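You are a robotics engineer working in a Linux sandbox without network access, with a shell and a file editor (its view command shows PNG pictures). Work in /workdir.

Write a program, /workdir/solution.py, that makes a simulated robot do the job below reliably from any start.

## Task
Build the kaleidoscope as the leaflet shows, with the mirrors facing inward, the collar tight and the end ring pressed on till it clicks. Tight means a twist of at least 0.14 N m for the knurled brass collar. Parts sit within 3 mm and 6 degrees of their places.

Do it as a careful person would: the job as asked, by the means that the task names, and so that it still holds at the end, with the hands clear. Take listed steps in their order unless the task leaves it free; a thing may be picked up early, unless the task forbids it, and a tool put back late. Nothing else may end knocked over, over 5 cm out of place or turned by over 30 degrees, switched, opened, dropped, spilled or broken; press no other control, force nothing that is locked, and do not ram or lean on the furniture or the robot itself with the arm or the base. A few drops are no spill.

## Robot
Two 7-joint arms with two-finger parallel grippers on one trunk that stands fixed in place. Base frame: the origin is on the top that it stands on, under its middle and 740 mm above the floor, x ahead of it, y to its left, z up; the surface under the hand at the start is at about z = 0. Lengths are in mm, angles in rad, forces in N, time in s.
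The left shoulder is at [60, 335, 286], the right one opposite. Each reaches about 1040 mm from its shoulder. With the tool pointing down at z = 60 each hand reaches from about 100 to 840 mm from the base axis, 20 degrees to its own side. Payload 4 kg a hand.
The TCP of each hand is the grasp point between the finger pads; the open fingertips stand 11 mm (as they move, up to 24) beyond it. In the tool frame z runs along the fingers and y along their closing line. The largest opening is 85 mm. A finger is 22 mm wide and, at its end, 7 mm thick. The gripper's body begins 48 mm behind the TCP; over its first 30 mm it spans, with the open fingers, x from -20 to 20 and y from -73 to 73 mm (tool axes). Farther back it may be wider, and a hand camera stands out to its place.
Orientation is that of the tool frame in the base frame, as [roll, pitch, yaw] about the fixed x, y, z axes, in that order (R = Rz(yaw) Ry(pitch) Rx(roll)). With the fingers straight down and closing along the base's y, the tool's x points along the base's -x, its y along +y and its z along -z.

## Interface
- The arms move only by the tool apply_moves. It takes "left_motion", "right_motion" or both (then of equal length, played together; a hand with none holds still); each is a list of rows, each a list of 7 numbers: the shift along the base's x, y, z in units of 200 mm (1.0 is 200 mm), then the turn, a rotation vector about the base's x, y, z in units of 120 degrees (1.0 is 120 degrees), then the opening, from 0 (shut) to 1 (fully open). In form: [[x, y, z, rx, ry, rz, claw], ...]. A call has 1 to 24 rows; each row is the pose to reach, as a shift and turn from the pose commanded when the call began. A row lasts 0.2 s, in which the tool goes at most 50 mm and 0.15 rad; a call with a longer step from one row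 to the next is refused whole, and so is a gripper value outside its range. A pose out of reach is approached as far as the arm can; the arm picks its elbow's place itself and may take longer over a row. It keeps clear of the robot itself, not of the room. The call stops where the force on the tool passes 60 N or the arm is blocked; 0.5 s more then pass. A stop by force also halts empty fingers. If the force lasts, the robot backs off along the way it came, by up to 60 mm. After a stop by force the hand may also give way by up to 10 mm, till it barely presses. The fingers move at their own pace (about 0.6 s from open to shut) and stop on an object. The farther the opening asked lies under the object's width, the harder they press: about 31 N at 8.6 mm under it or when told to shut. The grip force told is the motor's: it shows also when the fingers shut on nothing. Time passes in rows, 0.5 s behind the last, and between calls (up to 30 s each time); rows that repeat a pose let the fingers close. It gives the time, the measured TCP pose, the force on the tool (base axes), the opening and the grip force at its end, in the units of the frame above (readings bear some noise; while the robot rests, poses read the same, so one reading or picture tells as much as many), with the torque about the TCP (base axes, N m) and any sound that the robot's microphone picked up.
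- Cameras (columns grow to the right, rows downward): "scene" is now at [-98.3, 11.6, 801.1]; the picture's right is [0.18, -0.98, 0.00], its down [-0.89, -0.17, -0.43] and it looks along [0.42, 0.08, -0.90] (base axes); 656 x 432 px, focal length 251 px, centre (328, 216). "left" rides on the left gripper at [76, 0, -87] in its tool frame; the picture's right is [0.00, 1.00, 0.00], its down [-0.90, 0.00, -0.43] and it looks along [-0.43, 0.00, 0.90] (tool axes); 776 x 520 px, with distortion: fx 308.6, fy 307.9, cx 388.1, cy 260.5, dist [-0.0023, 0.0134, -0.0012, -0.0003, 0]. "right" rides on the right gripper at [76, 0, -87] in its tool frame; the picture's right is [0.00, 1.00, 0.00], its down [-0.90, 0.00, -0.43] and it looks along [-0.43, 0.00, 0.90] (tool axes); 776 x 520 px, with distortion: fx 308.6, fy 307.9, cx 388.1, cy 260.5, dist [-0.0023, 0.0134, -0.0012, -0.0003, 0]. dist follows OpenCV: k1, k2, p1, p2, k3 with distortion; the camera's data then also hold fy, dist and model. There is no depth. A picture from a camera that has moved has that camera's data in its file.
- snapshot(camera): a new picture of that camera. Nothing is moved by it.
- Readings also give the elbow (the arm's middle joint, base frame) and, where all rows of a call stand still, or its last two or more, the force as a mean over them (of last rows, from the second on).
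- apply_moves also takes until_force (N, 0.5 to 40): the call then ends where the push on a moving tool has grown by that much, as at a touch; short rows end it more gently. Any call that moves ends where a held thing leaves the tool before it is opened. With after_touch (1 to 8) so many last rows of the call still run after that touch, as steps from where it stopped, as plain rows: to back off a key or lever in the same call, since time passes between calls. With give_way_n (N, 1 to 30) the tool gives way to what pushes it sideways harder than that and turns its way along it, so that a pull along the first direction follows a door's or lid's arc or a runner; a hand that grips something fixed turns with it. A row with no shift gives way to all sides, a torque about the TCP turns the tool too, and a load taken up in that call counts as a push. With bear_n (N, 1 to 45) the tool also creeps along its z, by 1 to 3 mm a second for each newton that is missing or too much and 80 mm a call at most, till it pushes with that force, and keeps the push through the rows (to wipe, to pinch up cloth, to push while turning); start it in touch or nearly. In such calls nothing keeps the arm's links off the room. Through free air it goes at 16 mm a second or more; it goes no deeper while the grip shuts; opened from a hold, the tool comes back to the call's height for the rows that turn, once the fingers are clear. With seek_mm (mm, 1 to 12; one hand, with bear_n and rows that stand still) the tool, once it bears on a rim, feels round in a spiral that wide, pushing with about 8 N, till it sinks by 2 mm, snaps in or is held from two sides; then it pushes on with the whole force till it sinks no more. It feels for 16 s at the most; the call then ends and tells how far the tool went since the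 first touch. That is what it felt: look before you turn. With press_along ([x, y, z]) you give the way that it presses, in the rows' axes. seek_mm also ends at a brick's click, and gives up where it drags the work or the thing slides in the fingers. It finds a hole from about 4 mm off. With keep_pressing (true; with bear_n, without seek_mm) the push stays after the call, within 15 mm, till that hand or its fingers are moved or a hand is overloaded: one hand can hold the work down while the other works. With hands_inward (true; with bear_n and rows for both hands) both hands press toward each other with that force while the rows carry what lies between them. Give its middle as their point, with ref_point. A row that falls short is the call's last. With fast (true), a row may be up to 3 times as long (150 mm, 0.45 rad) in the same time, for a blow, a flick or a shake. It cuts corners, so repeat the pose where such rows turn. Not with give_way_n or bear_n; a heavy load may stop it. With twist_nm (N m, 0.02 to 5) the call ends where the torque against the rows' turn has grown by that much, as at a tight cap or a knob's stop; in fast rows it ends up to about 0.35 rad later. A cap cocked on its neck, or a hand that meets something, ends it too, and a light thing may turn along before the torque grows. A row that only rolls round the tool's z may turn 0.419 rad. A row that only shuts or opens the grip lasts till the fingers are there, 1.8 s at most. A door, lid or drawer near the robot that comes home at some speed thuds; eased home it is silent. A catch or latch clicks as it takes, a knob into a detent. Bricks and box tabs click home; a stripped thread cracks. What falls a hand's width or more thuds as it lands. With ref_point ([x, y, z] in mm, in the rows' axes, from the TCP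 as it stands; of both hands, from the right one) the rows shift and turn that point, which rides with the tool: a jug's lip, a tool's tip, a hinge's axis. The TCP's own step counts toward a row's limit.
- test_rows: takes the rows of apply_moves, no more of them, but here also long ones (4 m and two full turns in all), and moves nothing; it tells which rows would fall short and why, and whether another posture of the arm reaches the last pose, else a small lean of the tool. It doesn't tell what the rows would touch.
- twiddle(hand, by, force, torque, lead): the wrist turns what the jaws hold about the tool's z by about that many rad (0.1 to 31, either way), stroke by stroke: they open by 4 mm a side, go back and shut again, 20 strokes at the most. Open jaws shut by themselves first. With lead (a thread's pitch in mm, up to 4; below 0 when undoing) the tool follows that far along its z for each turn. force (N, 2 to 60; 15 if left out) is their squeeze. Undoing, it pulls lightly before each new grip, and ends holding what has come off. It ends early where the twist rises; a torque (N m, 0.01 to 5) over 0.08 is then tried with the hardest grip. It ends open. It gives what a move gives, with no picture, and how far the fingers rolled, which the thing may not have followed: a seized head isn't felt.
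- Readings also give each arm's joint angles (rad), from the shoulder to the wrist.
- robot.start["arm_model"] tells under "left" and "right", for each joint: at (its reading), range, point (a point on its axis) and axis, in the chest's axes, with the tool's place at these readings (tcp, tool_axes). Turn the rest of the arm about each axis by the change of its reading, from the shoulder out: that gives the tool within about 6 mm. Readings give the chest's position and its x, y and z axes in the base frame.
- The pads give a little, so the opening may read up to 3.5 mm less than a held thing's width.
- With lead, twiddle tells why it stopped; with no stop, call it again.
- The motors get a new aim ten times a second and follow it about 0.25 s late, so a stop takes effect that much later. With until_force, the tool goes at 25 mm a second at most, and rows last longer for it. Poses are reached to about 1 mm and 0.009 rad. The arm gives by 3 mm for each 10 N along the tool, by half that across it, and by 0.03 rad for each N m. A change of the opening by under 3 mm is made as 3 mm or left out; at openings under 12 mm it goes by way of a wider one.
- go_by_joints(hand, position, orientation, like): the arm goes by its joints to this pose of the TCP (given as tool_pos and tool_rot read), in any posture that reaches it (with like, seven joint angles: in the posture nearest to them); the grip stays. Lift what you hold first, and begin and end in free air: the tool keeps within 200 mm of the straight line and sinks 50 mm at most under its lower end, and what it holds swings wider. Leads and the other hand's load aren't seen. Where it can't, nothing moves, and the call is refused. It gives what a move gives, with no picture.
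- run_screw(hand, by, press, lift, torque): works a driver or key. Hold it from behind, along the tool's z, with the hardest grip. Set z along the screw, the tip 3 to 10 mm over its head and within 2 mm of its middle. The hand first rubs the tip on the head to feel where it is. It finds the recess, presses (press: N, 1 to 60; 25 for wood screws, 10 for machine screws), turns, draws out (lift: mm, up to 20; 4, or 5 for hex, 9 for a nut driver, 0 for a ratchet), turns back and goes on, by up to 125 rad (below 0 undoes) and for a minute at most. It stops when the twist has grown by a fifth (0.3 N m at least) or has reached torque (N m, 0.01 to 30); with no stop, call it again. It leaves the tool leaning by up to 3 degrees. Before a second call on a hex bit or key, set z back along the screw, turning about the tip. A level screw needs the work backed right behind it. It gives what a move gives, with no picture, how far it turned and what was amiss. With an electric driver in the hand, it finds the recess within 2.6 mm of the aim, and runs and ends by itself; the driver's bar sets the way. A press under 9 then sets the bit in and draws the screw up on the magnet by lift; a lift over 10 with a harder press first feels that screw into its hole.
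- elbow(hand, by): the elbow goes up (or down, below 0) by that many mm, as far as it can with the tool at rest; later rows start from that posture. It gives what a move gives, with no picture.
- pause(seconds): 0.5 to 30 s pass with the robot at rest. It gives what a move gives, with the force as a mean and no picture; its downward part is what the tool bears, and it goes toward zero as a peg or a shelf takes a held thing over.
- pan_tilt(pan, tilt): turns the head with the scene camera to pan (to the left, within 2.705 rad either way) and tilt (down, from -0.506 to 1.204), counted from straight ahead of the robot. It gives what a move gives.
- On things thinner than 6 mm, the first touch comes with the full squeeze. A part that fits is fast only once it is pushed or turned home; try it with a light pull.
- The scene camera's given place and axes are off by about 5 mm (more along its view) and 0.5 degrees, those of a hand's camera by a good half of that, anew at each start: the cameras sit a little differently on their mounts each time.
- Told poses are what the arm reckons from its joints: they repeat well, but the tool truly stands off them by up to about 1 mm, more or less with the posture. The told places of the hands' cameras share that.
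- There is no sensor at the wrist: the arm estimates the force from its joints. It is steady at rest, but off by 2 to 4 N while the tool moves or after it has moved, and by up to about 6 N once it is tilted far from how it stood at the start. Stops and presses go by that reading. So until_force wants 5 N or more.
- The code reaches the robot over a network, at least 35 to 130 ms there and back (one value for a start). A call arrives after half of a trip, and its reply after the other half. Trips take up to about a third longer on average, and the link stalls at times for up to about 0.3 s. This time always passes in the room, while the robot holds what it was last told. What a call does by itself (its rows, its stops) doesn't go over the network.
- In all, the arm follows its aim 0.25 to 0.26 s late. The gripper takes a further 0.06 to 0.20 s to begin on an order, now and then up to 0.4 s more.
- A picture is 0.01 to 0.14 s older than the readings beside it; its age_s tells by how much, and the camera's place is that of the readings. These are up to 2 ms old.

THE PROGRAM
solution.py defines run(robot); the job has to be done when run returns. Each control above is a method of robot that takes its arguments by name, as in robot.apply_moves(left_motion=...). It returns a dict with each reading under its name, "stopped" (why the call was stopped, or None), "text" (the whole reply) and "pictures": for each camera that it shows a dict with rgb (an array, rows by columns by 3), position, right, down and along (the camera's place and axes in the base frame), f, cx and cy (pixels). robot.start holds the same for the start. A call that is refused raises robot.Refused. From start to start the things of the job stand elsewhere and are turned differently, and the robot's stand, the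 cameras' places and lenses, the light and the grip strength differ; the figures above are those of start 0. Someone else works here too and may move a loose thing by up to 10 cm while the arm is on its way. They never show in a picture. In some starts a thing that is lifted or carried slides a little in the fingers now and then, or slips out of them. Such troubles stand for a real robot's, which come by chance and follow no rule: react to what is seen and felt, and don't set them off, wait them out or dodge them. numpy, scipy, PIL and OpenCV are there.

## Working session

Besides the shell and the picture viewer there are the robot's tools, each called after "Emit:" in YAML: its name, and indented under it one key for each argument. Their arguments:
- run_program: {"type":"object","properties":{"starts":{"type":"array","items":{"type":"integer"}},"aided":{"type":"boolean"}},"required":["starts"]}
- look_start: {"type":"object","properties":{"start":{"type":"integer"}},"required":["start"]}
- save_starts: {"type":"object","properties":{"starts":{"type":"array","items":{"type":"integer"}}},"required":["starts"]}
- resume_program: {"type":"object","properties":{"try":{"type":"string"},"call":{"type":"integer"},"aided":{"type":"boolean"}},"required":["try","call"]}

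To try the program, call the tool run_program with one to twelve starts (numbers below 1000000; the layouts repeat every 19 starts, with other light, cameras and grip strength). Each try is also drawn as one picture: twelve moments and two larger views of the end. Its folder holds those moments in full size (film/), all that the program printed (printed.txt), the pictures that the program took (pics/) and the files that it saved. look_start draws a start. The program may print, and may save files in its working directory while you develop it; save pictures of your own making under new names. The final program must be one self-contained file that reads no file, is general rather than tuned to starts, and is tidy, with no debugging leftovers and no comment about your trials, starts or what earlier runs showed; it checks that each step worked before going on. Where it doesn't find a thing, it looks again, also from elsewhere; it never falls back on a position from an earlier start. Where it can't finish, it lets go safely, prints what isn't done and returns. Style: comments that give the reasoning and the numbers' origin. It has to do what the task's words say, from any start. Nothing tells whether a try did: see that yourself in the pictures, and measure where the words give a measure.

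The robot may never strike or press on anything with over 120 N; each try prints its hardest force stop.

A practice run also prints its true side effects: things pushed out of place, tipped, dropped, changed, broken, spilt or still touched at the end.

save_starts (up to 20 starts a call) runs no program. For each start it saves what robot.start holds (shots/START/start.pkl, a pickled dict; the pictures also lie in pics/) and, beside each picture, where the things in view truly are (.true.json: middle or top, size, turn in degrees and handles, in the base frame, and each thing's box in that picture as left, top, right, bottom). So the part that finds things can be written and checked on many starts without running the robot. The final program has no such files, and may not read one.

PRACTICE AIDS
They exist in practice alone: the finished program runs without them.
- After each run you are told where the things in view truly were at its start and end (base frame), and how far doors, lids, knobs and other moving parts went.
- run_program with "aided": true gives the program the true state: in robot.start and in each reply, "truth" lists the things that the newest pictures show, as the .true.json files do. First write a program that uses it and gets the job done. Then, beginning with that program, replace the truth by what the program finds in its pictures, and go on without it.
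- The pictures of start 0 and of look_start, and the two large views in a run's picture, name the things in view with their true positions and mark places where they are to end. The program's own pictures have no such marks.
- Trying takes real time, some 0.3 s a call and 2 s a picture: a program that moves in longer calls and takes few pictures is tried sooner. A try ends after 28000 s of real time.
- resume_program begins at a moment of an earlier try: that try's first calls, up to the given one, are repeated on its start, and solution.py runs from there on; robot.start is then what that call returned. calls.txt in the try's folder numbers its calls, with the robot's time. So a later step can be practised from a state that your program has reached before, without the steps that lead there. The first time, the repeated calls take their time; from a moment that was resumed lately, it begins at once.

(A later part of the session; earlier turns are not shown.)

View /workdir/pics/m0.png

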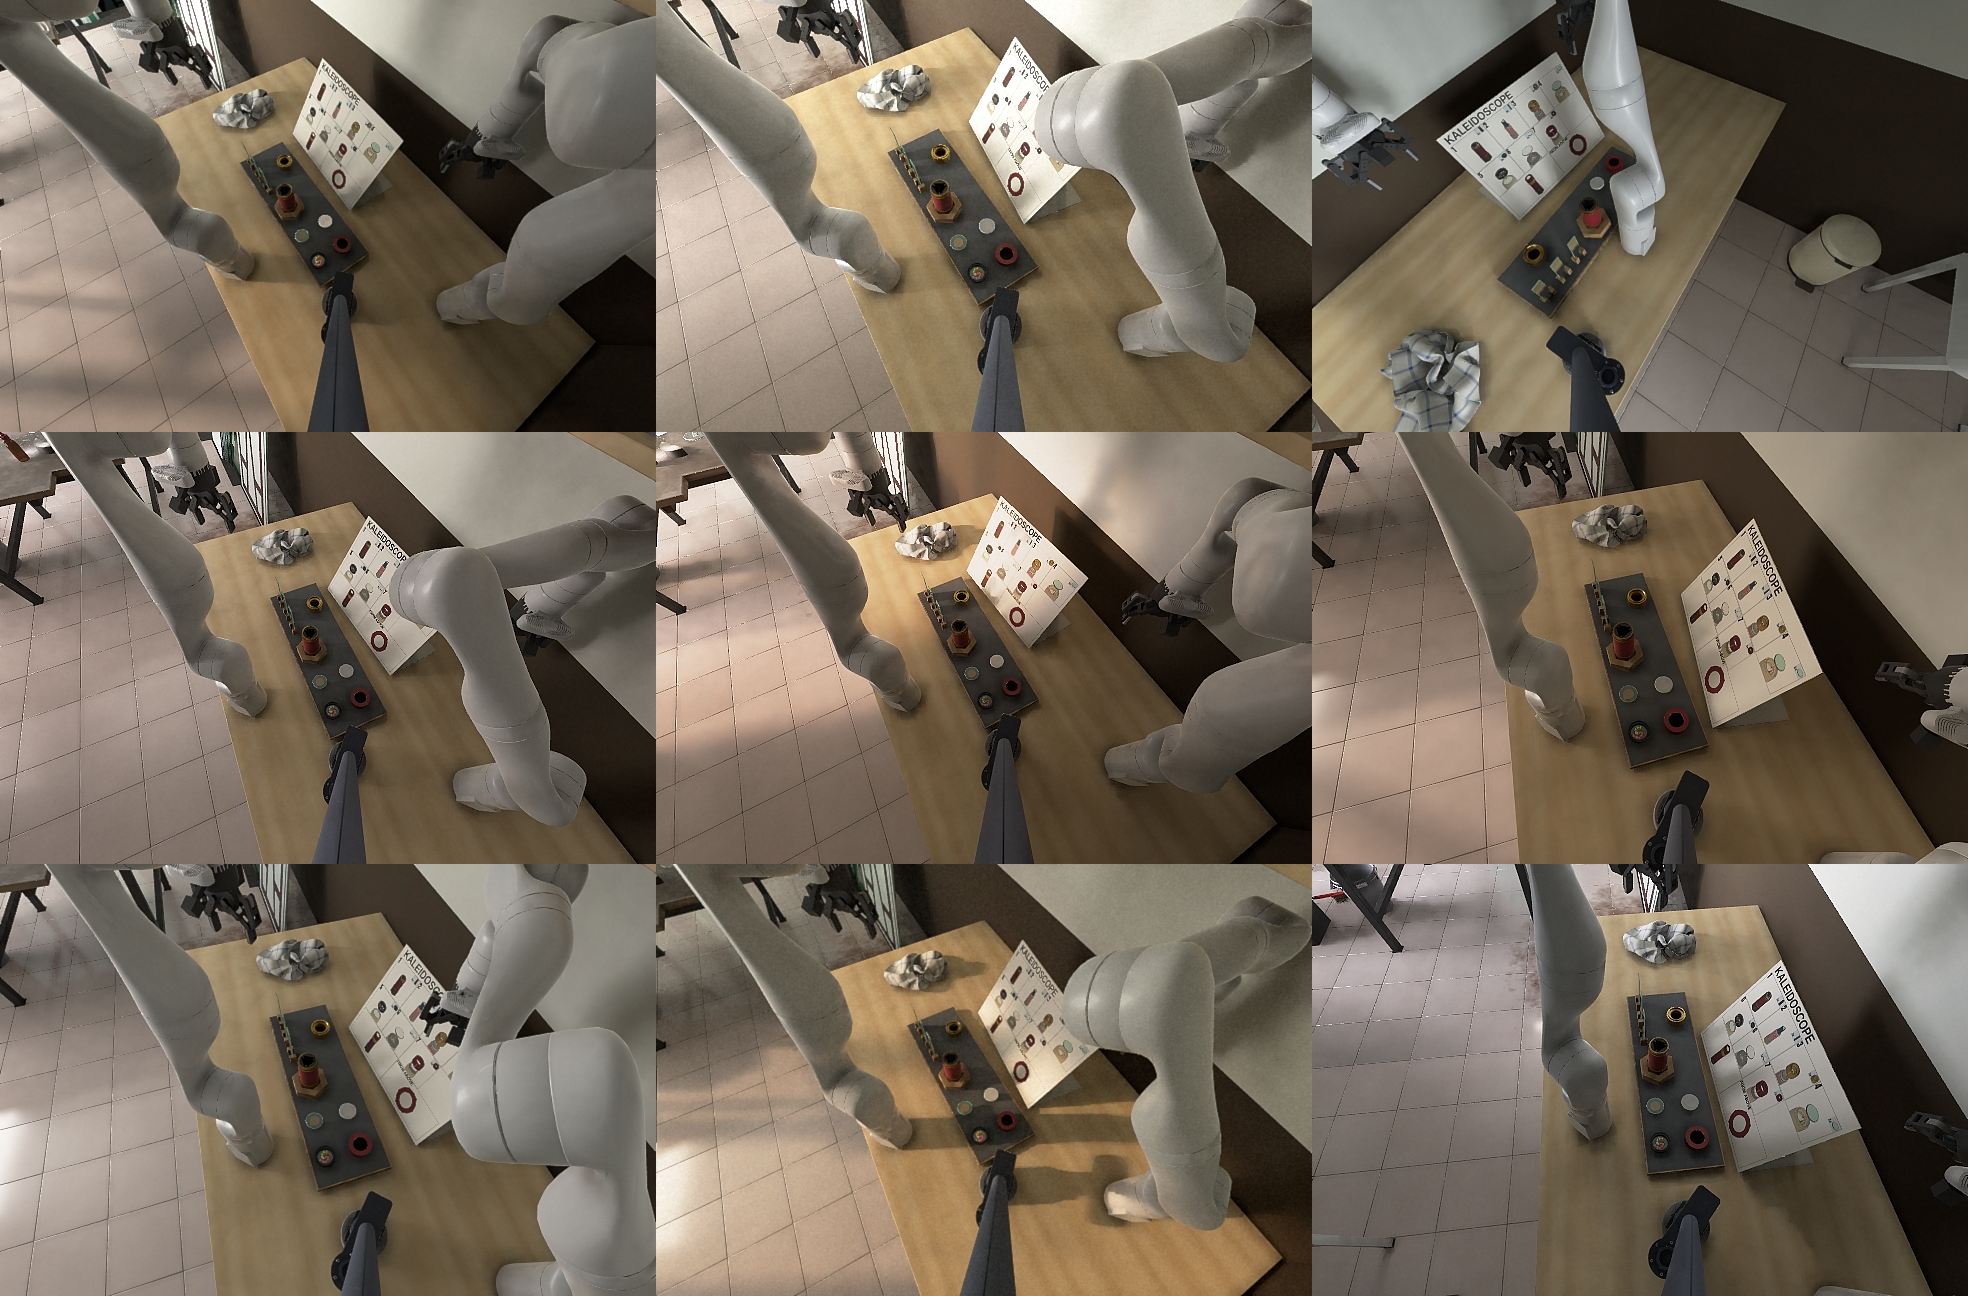

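View /workdir/pics/m9.png

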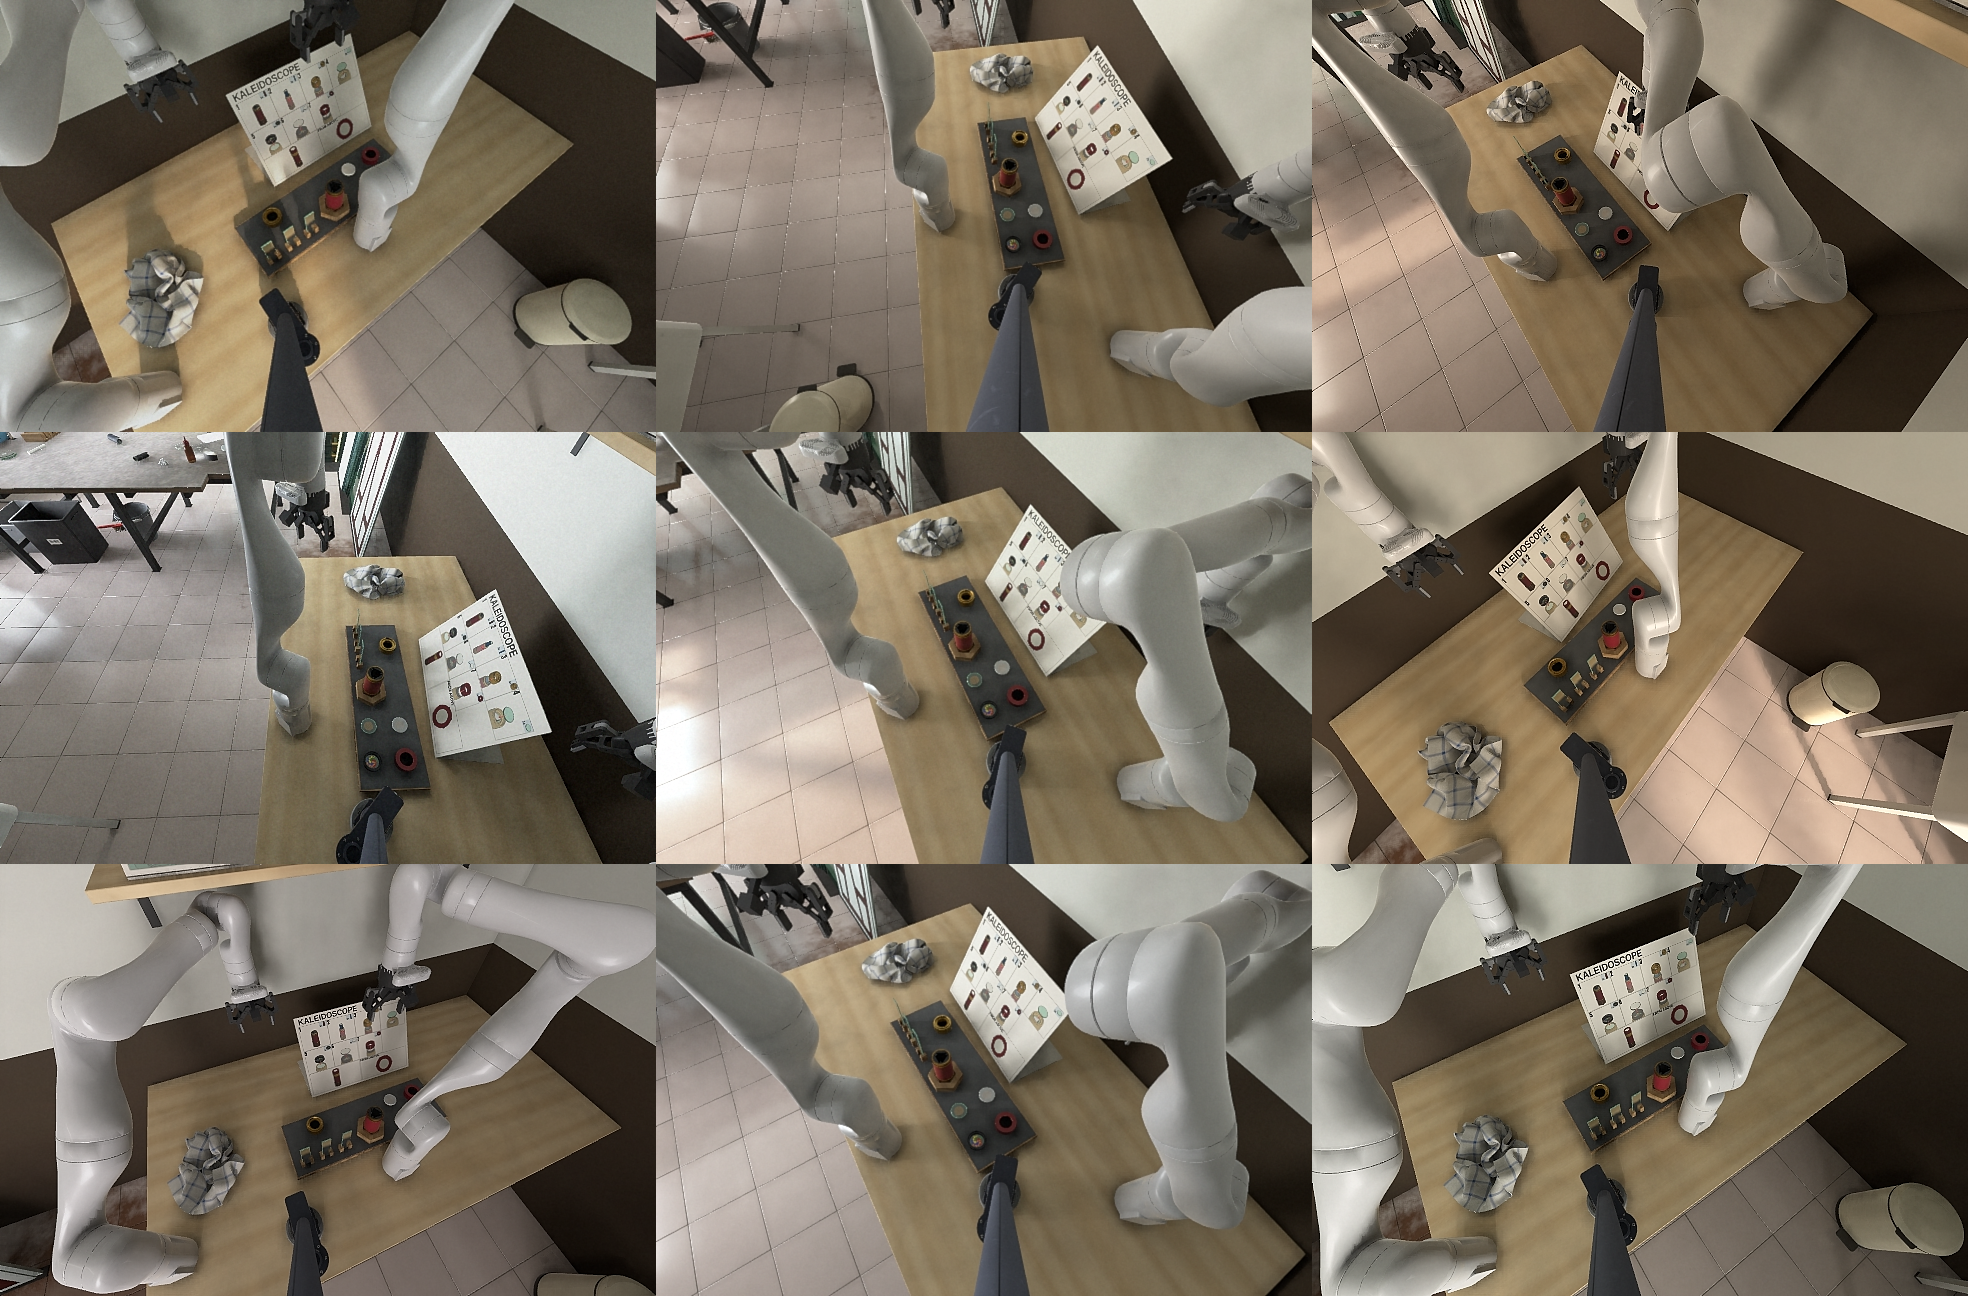

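```bash
mkdir -p /workdir/dev; cd /workdir; cat > dev/lib0.py <<'E'
import numpy as np, cv2, pickle
from scipy.spatial.transform import Rotation as Rot
np.set_printoptions(precision=2,suppress=True,linewidth=150)
CAM_P=np.array([76.,0,-87]); 
a=np.arctan2(.43,.903)
CAM_R=np.array([[0,1,0],[-np.cos(a),0,-np.sin(a)],[-np.sin(a),0,np.cos(a)]]).T
def down(yaw):
    # yaw: direction in which the camera looks (tool -x), degrees
    return Rot.from_euler('z',yaw,degrees=True).as_matrix()@np.diag([-1.,1,-1])
class Arm:
    def __init__(s,robot,hand):
        s.r=robot;s.h=hand;s.last=robot.start;s.claw=min(1,s.last[hand+'_grip_width']/85)
    @property
    def p(s): return np.array(s.last[s.h+'_tool_pos'],float)
    @property
    def R(s): return Rot.from_euler('xyz',s.last[s.h+'_tool_rot']).as_matrix()
    def show(s,tag=''):
        L=s.last;h=s.h
        print(tag,'t',L['time_s'],'p',s.p,'rot',L[h+'_tool_rot'],'F',L[h+'_force'],'M',L[h+'_moment'],'w',L[h+'_grip_width'],L[h+'_grip_force'],'q',L[h+'_joint angles'],'el',L[h+'_elbow'],'stop',L['stopped'],'pics',list(L.get('pictures',{})))
    def go(s,p=None,R=None,claw=None,step=40,rstep=.13,hold=1,**kw):
        if claw is not None: s.claw=claw
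        d=np.zeros(3) if p is None else np.array(p)-s.p
        w=np.zeros(3) if R is None else Rot.from_matrix(R@s.R.T).as_rotvec()
        n=max(1,int(np.ceil(max(np.linalg.norm(d)/step,np.linalg.norm(w)/rstep))))
        k=0
        while k<n:
            m=min(n-k,24-hold)
            rows=[[*(d*i/n/200),*(w*i/n/np.radians(120)),s.claw] for i in range(1,m+1)]
            k+=m
            if k==n: rows+= [rows[-1]]*hold
            s.last=s.r.apply_moves(**{s.h+'_motion':[[float(x) for x in r] for r in rows]},**kw)
            if s.last['stopped']: print('STOP',s.last['stopped']);break
        return s.last
    def snap(s):
        r=s.r.snapshot(camera=s.h)
        return r['pictures'][s.h]
    def look(s,target,az,el,dist):
        # camera looks along azimuth az, el degrees under the horizon
        az_,el_=np.radians([az,el])
        al=np.array([np.cos(az_)*np.cos(el_),np.sin(az_)*np.cos(el_),-np.sin(el_)])
        rt=np.array([-np.sin(az_),np.cos(az_),0])
        dn=np.cross(al,rt)
        Rc=np.array([rt,dn,al]).T
        R=Rc@CAM_R.T
        p=np.array(target)-al*dist-R@CAM_P
        return p,R
E
cat dev/lib0.py > solution.py; cat >> solution.py <<'E'
def run(robot):
    A=Arm(robot,'left')
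    A.show('start')
    # leaflet
    L=np.array([534,87,133.]); az=-47
    n=np.array([np.cos(np.radians(az)),np.sin(np.radians(az)),0]); u=np.array([-n[1],n[0],0])
    p,R=A.look(L-n*20,az,40,300); print(p)
    A.go(p+[0,0,60],R,claw=1);A.go(p,R);A.show('leaf');print(A.last['text']);A.snap()
    for dz,dn in((50,20),(-45,-45)):
      for du in ((140,45,-45,-140) if dz>0 else (-140,-45,45,140)):
        p,R=A.look(L+n*dn+u*du+[0,0,dz],az,42,190)
        A.go(p,R);A.show('leaf');A.snap()
E
```

```text
(no output)
```

Emit:
run_program:
  starts: [0]

```text
start 0: the program ran to its end; ended at 17 s after 19 calls; force stops 0; side effects: none; picture: runs/002_start0/film.png
truly, at the start (base frame, mm): mirror strip middle [424.0, 403.0, 81.0], turned -135.0 degrees; mirror strip middle [378.0, 357.0, 81.0], turned -135.0 degrees; mirror strip middle [332.0, 311.0, 81.0], turned -135.0 degrees; clear round pane middle [180.0, 152.0, 40.0], turned -45.0 degrees; glass chip dish middle [113.0, 85.0, 28.0], turned -45.0 degrees; frosted round pane middle [244.0, 88.0, 40.0], turned -45.0 degrees; knurled brass collar middle [453.0, 283.0, 35.0], turned -45.0 degrees; red end ring middle [177.0, 21.0, 32.0], turned -45.0 degrees; kaleidoscope barrel middle [276.0, 219.0, 81.0], turned -135.0 degrees; kaleidoscope leaflet middle [534.0, 87.0, 133.0], turned -137.0 degrees
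truly, at the end (base frame, mm): mirror strip middle [424.0, 403.0, 81.0], turned -135.0 degrees; mirror strip middle [378.0, 357.0, 81.0], turned -135.0 degrees; mirror strip middle [332.0, 311.0, 81.0], turned -135.0 degrees; clear round pane middle [180.0, 152.0, 40.0], turned -45.0 degrees; glass chip dish middle [113.0, 85.0, 28.0], turned -45.0 degrees; frosted round pane middle [244.0, 88.0, 40.0], turned -45.0 degrees; knurled brass collar middle [453.0, 283.0, 35.0], turned -45.0 degrees; red end ring middle [177.0, 21.0, 32.0], turned -45.0 degrees; kaleidoscope leaflet middle [534.0, 87.0, 133.0], turned -137.0 degrees; kaleidoscope barrel middle [276.0, 219.0, 81.0], turned -135.0 degrees; kaleidoscope work board middle [301.0, 194.0, 24.0], turned -135.0 degrees; checked cloth middle [720.0, 518.0, 21.0], its own corners [[818.0, 454.0, 1.0], [692.0, 438.0, 1.0], [681.0, 539.0, 31.0], [802.0, 622.0, 1.0]], 27% lying open
22] el [73.0, 330.9, 706.0] stop None pics []
time_s: 3.6
left_tool_pos: [435.9, 194.2, 278.4]
left_tool_rot: [3.141, 0.428, 2.323]
left_force: [-0.1, -2.1, 0.6]
left_moment: [0.46, -0.04, 0.06]
left_grip_width: 85.1
left_grip_force: 0.1
left_joint angles: [0.375, 0.026, 0.243, 2.032, -0.389, 0.785, -2.222]
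left_elbow: [73.0, 330.9, 706.0]
right_tool_pos: [364.4, -258.0, 244.6]
right_tool_rot: [3.142, 0.004, 3.14]
right_force: [0.0, 0.0, 0.0]
right_moment: [0.0, 0.01, 0.0]
right_grip_width: 85.1
right_grip_force: 0.2
right_joint angles: [-1.813, -0.367, -1.653, 1.96, -0.398, 1.176, -2.827]
right_elbow: [85.9, -175.1, 676.0]
left joints allow a turn about the tool's z of: [5.236, -0.698]
chest position: [-0.0, -0.1, 285.7]
chest axes: [[1.0, 0.0, 0.0], [0.0, 1.0, 0.0], [0.0, 0.0, 1.0]]
head pan, tilt: [0.185, 1.126]
leaf t 5.6 p [624.4 194.7 258.4] rot [-3.14, 0.395, 2.321] F [-0.2, -2.0, 0.4] M [0.37, -0.14, -0.01] w 85.1 0.0 q [0.272, 0.482, 0.274, 1.477, -0.492, 0.963, -2.129] el [251.0, 283.0, 658.1] stop None pics []
leaf t 7.1 p [554.8 130.6 259.3] rot [3.142, 0.396, 2.319] F [-1.3, -1.5, 0.5] M [0.4, -0.18, -0.04] w 85.1 0.0 q [0.463, 0.353, 0.276, 1.674, -0.429, 0.836, -2.295] el [194.0, 269.1, 679.9] stop None pics []
leaf t 8.7 p [488.8  69.4 259.5] rot [3.136, 0.391, 2.32] F [0.3, -0.5, 1.1] M [0.4, -0.06, 0.03] w 85.1 0.1 q [0.684, 0.267, 0.279, 1.796, -0.318, 0.745, -2.552] el [151.1, 262.9, 691.0] stop None pics []
leaf t 10.2 p [419.1   4.4 258.2] rot [-3.138, 0.396, 2.321] F [0.4, -1.1, 0.4] M [0.33, 0.09, -0.02] w 85.1 0.1 q [0.925, 0.216, 0.271, 1.869, -0.187, 0.679, -2.871] el [119.9, 260.0, 696.0] stop None pics []
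leaf t 11.8 p [375.9  52.5 164. ] rot [-3.138, 0.393, 2.33] F [0.7, -2.0, -0.5] M [0.48, -0.14, -0.01] w 85.1 0.0 q [0.824, 0.248, 0.176, 2.213, -0.346, 0.312, -2.681] el [135.1, 256.9, 693.0] stop None pics []
leaf t 13.3 p [444.8 116.5 163.6] rot [-3.138, 0.391, 2.319] F [-1.5, -2.4, 1.0] M [0.23, -0.23, 0.12] w 85.1 0.0 q [0.442, 0.3, 0.065, 2.131, -0.496, 0.398, -2.274] el [175.0, 282.0, 688.1] stop None pics []
leaf t 15.0 p [510.7 178.4 163.9] rot [3.14, 0.393, 2.318] F [-0.8, -3.1, 0.9] M [0.54, -0.1, 0.07] w 85.1 0.1 q [0.213, 0.382, 0.054, 1.993, -0.543, 0.511, -2.042] el [215.0, 301.9, 676.0] stop None pics []
leaf t 16.5 p [579.9 243.  163.5] rot [3.136, 0.392, 2.318] F [-1.3, -1.9, 0.5] M [0.33, -0.24, 0.08] w 85.1 0.1 q [0.054, 0.497, 0.077, 1.791, -0.545, 0.653, -1.908] el [260.9, 325.0, 656.0] stop None pics []
```

```bash
cd /workdir; ls runs/002_start0 runs/002_start0/*/; cat runs/002_start0/calls.txt
```

```text
runs/002_start0:
calls.txt
film
film.png
pics
printed.txt
solution.py

runs/002_start0/film/:
00_0s.png
01_0s.png
02_6s.png
03_6s.png
04_6s.png
05_6s.png
06_12s.png
07_12s.png
08_12s.png
09_12s.png
10_17s.png
11_17s.png

runs/002_start0/pics/:
000_left.json
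000_left.png
000_right.json
000_right.png
000_scene.json
000_scene.png
003_left.json
003_left.png
006_left.json
006_left.png
008_left.json
008_left.png
010_left.json
010_left.png
012_left.json
012_left.png
015_left.json
015_left.png
017_left.json
017_left.png
019_left.json
019_left.png
021_left.json
021_left.png
1 2.4 s apply_moves
2 3.6 s apply_moves
3 3.8 s snapshot
4 5.6 s apply_moves
5 5.7 s snapshot
6 7.1 s apply_moves
7 7.3 s snapshot
8 8.7 s apply_moves
9 8.8 s snapshot
10 10.2 s apply_moves
11 10.3 s snapshot
12 11.8 s apply_moves
13 11.9 s snapshot
14 13.3 s apply_moves
15 13.4 s snapshot
16 15.0 s apply_moves
17 15.1 s snapshot
18 16.5 s apply_moves
19 16.6 s snapshot
```

View /workdir/runs/002_start0/film.png

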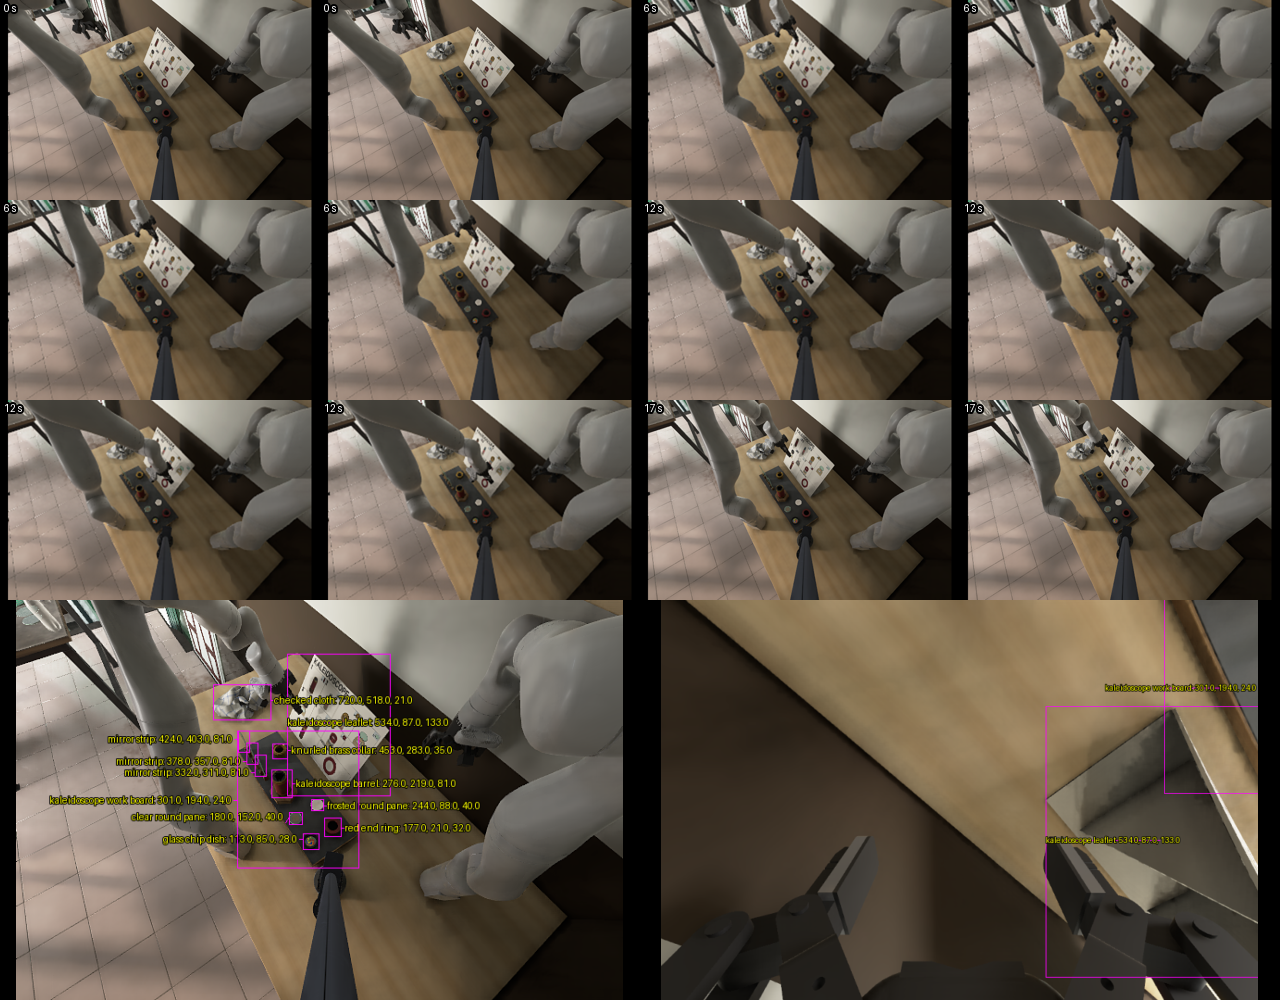

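```bash
cd /workdir; cat > dev/mont.py <<'E'
import sys,cv2,numpy as np,glob
# usage: mont.py out cols scale rot files...
out,cols,sc,rot=sys.argv[1],int(sys.argv[2]),float(sys.argv[3]),int(sys.argv[4])
ims=[]
for f in sys.argv[5:]:
    i=cv2.imread(f)
    if rot: i=cv2.rotate(i,cv2.ROTATE_180)
    i=cv2.resize(i,None,fx=sc,fy=sc,interpolation=cv2.INTER_CUBIC if sc>=1 else cv2.INTER_AREA)
    cv2.putText(i,'/'.join(f.split('/')[-3:]).replace('pics/','').replace('.png',''),(5,16),0,.5,(0,255,255),1)
    ims.append(i)
H=max(i.shape[0] for i in ims);W=max(i.shape[1] for i in ims)
ims=[np.pad(i,((0,H-i.shape[0]),(0,W-i.shape[1]),(0,0))) for i in ims]
while len(ims)%cols: ims.append(ims[0]*0)
cv2.imwrite(out,np.vstack([np.hstack(ims[i:i+cols]) for i in range(0,len(ims),cols)]))
E
P=runs/002_start0/pics; python3 dev/mont.py pics/a.png 1 2 1 $P/003_left.png; python3 dev/mont.py pics/b.png 2 1.25 1 $P/006_left.png $P/008_left.png $P/010_left.png $P/012_left.png;python3 dev/mont.py pics/c.png 2 1.25 1 $P/021_left.png $P/019_left.png $P/017_left.png $P/015_left.png
```

```text
(no output)
```

View /workdir/pics/a.png

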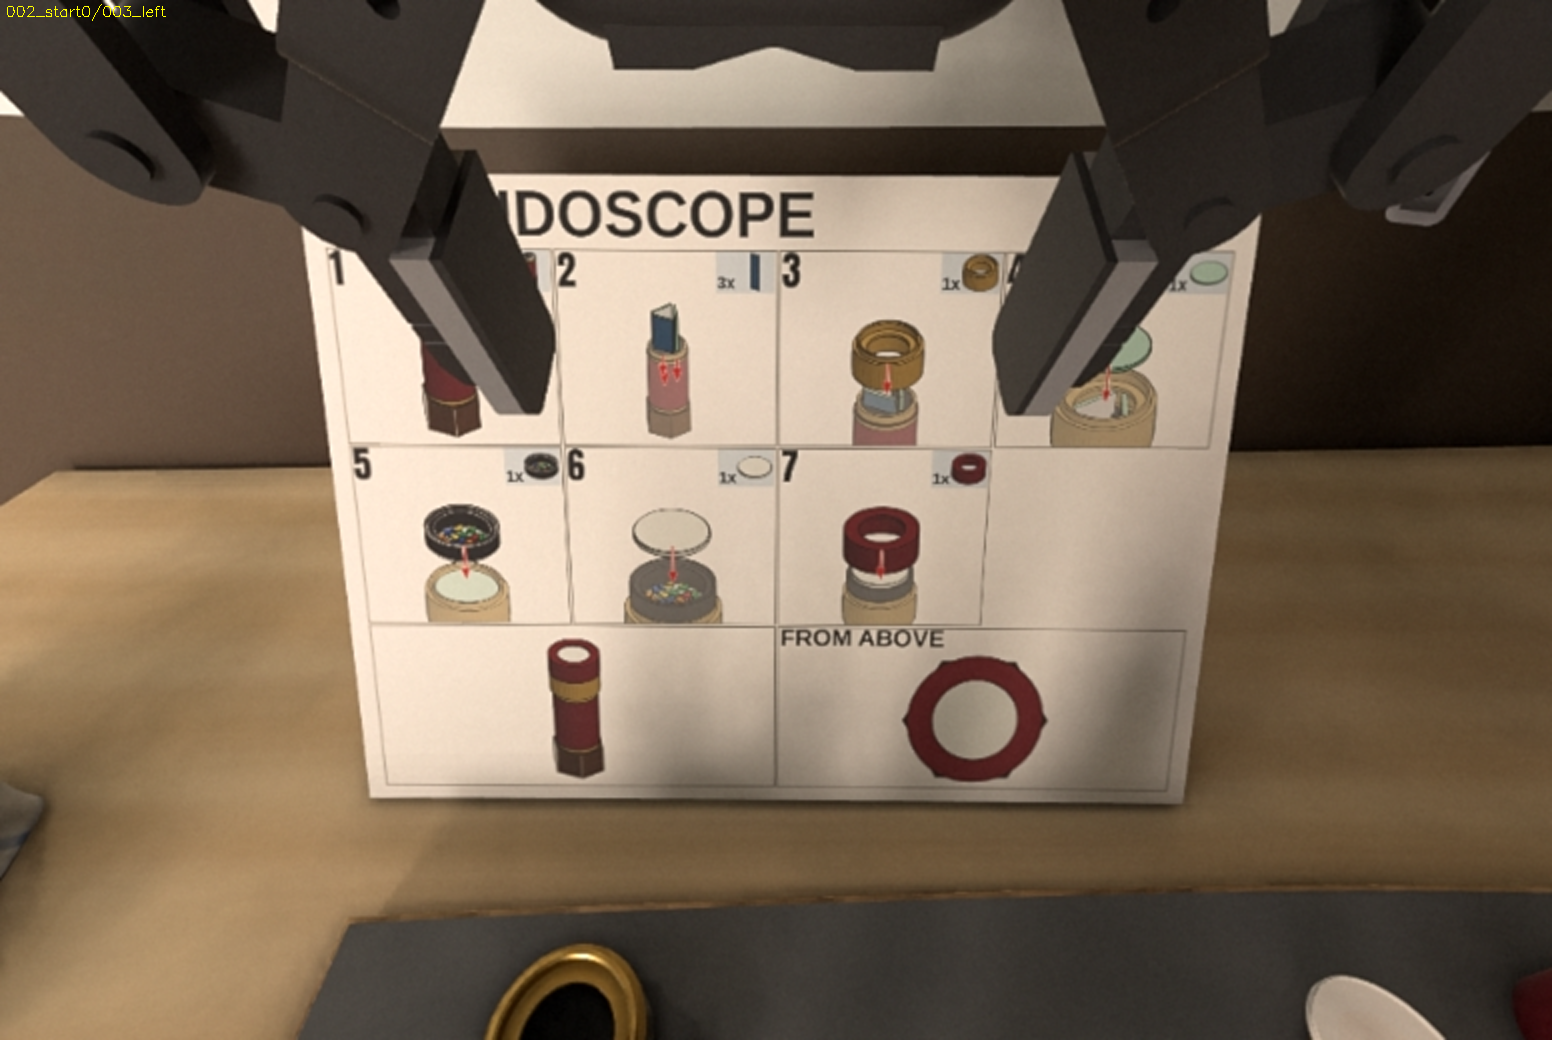

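View /workdir/pics/b.png

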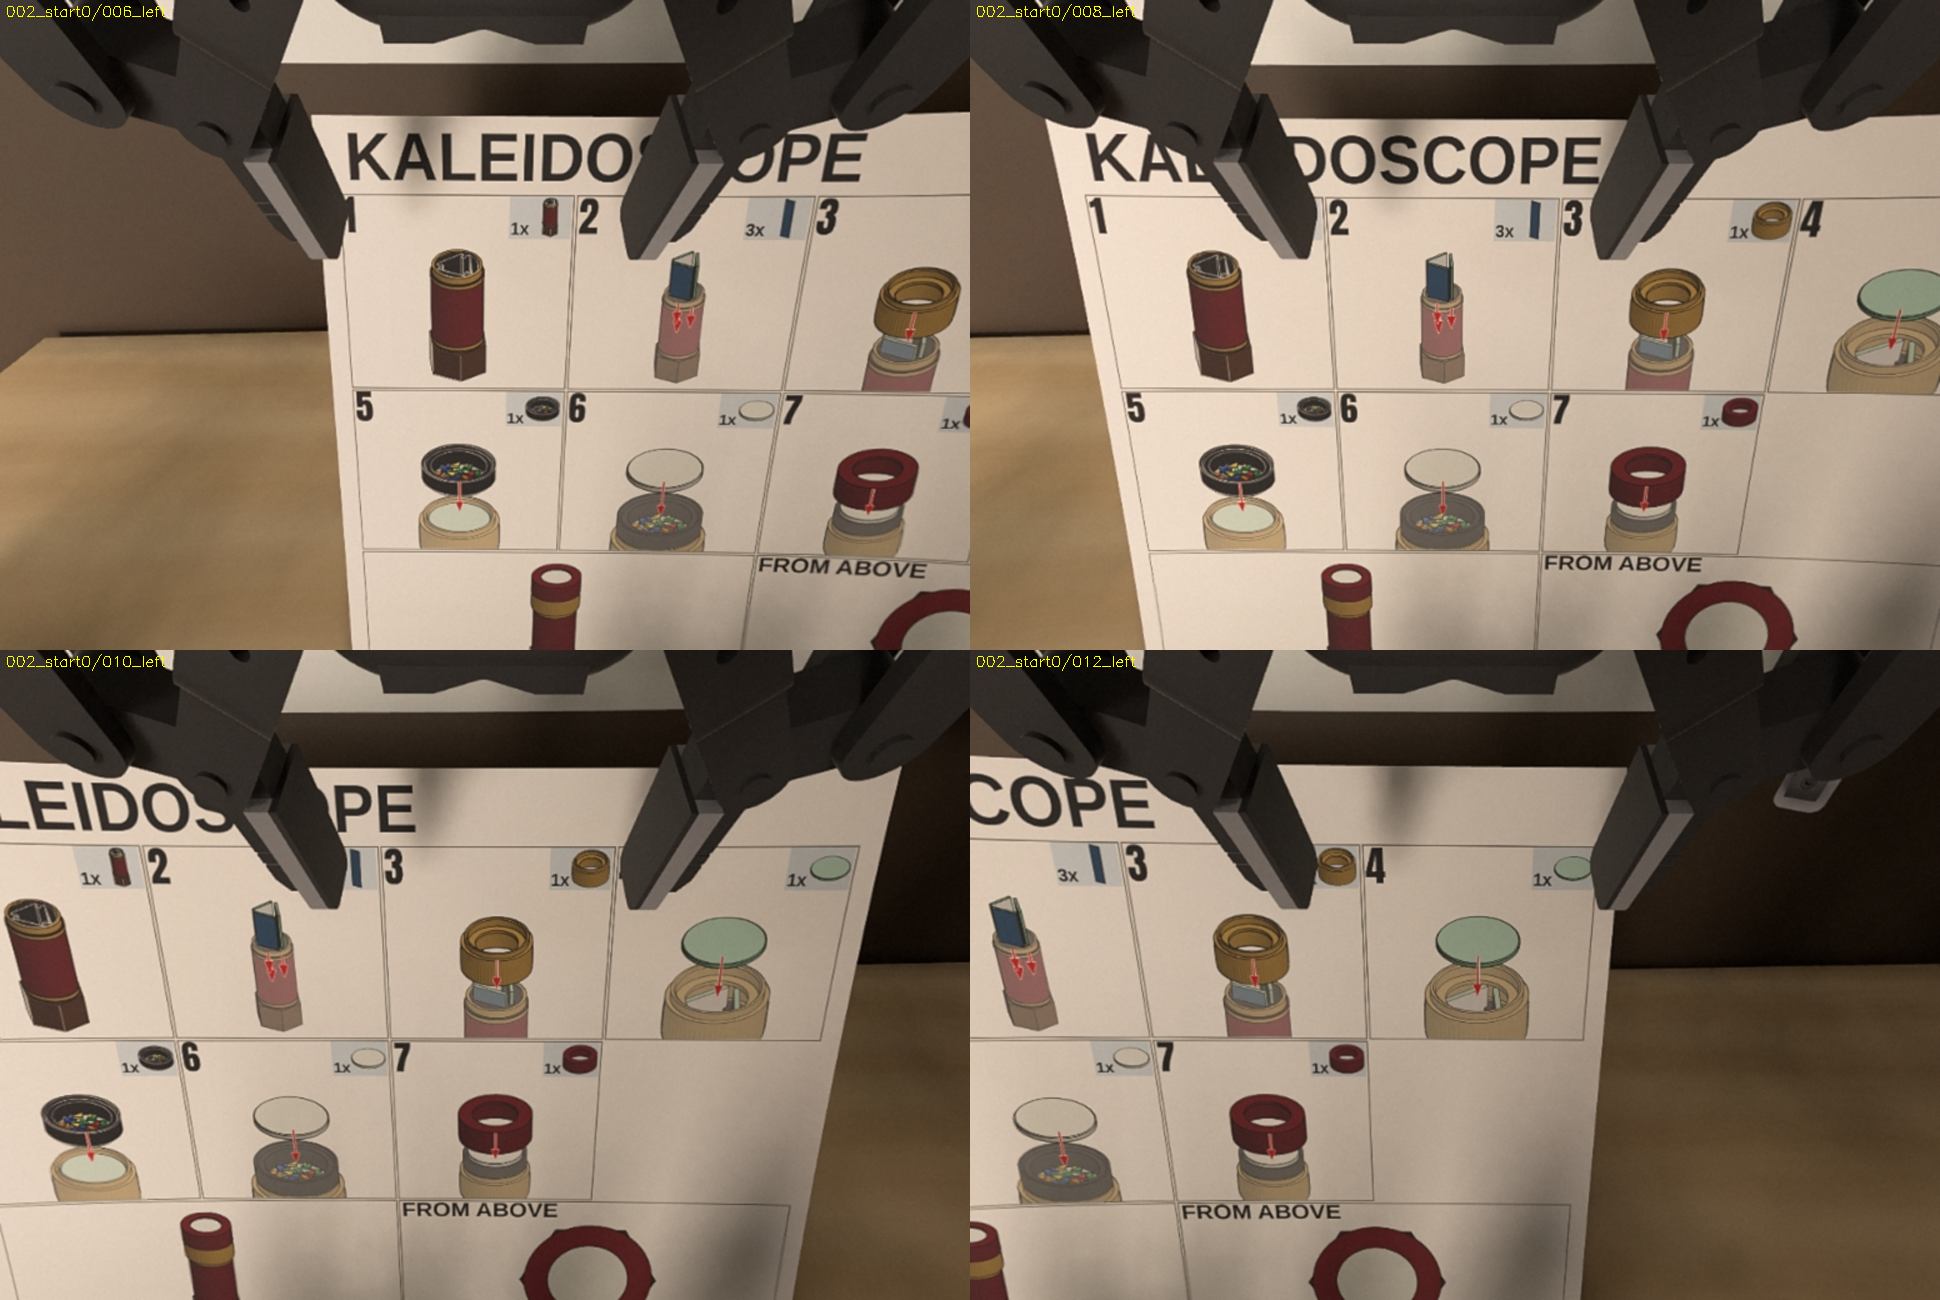

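View /workdir/pics/c.png

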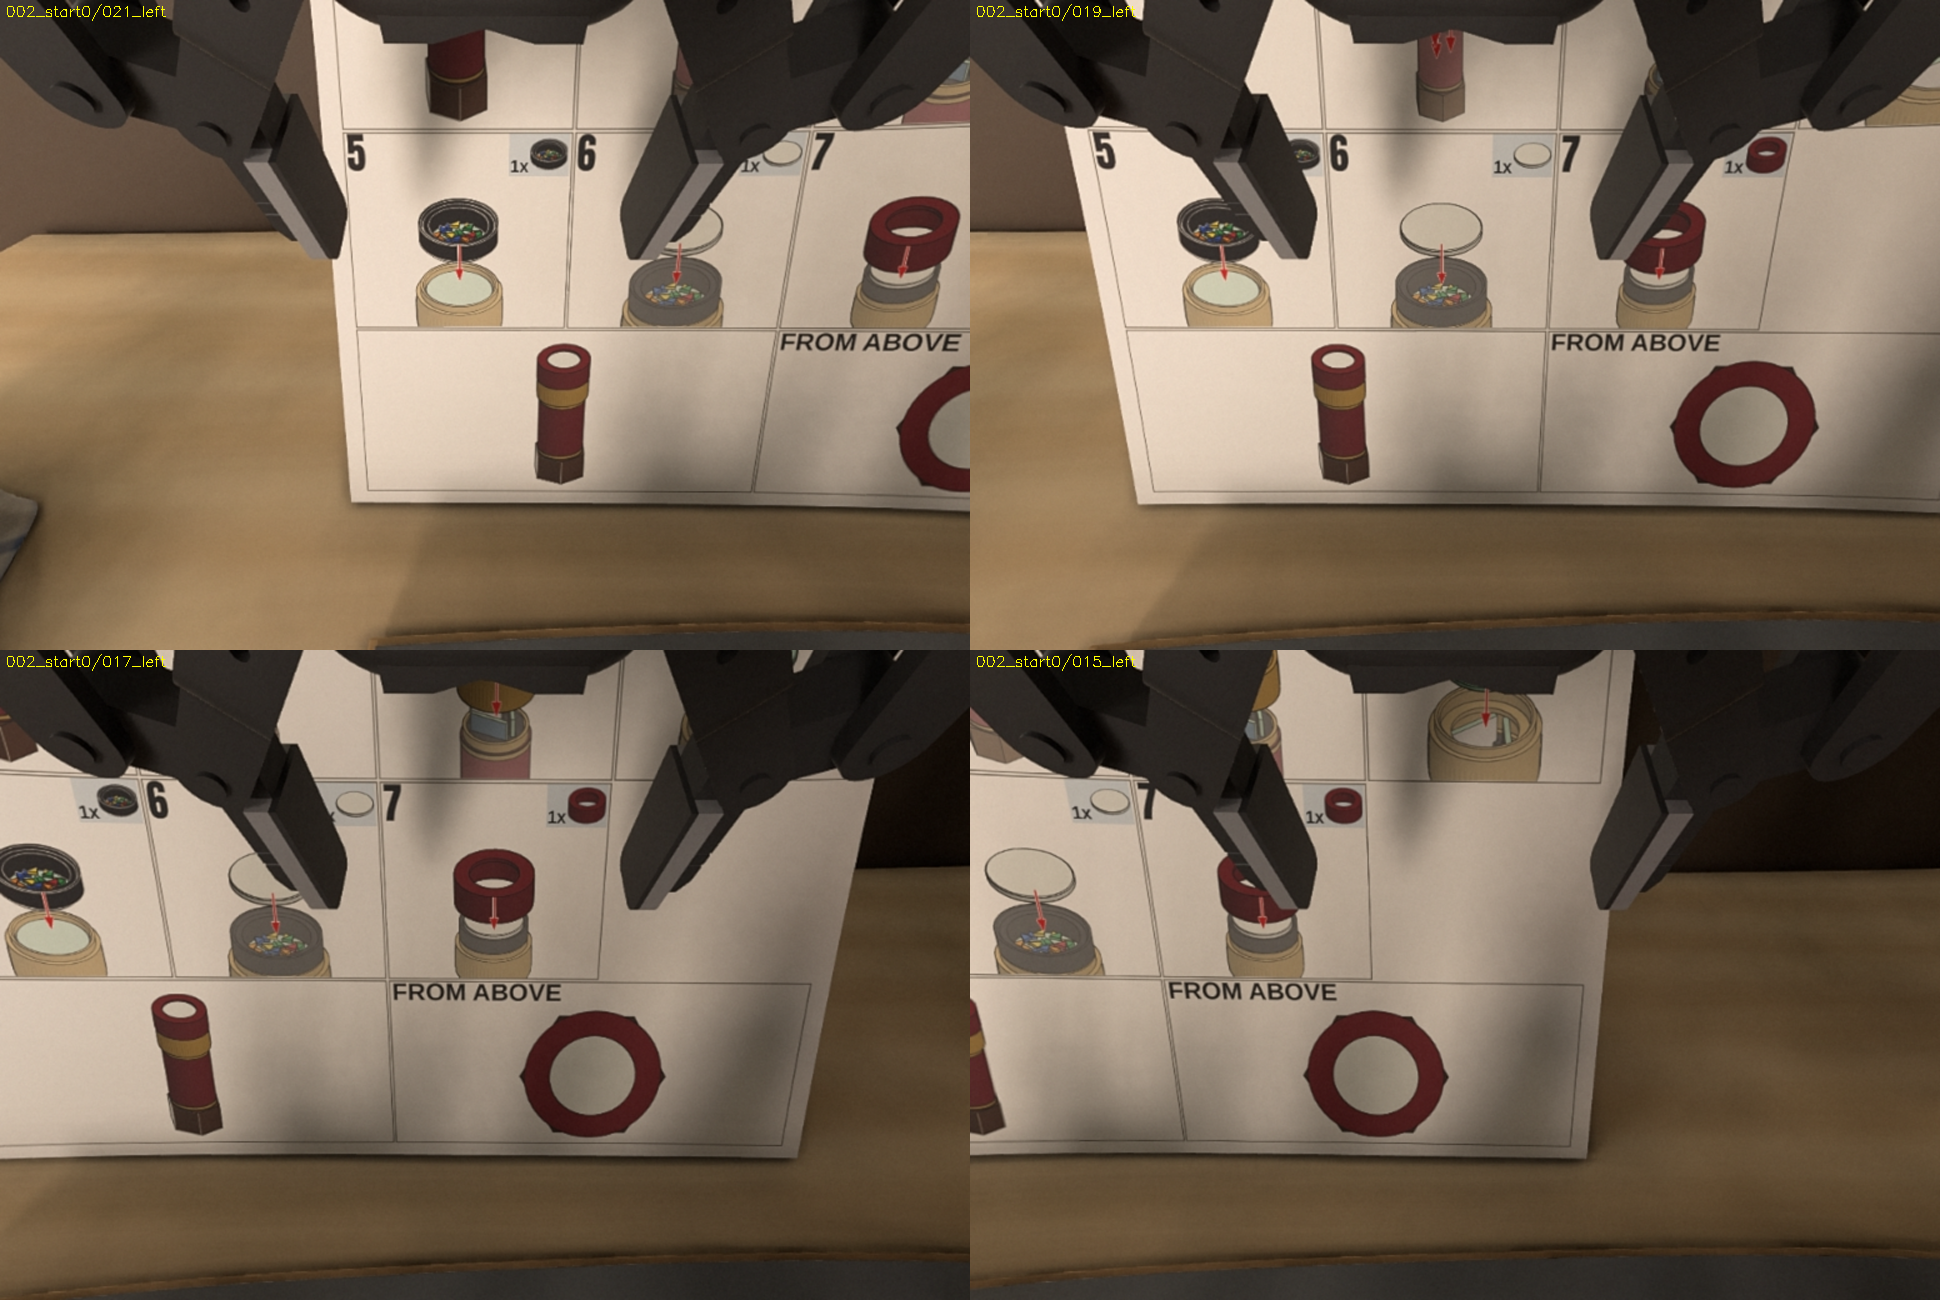

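```bash
cd /workdir; cat dev/lib0.py > solution.py; cat >> solution.py <<'E'
def run(robot):
    A=Arm(robot,'left')
    B=np.array([276,219,0.]); yaw=-45
    Rb=Rot.from_euler('z',yaw,degrees=True).as_matrix()
    W=lambda x,y,z:B+Rb@[x,y,z]
    def view(t,az,el,d,via=None):
        p,R=A.look(W(*t),yaw+az,el,d)
        A.go([*A.p[:2],max(A.p[2],210)]);A.go([*p[:2],max(p[2],210)],R);A.go(p,R,hold=2);A.show('v');A.snap()
    view((-25,170,100),0,45,210)
    view((80,170,50),0,65,135)
    view((80,170,50),0,90,140)
    view((0,0,142),0,90,120)
    view((0,0,142),0,65,135)
    view((0,0,142),60,65,135)
    view((0,0,100),30,35,200)
    view((-20,-115,40),0,50,140)
    view((-20,-210,37),0,65,135)
    view((70,-115,40),0,50,140)
    view((70,-210,44),0,65,135)
    view((0,0,40),0,80,360)
    view((-25,170,100),90,60,210)
    view((-25,170,100),170,50,210)
E
```

```text
(no output)
```

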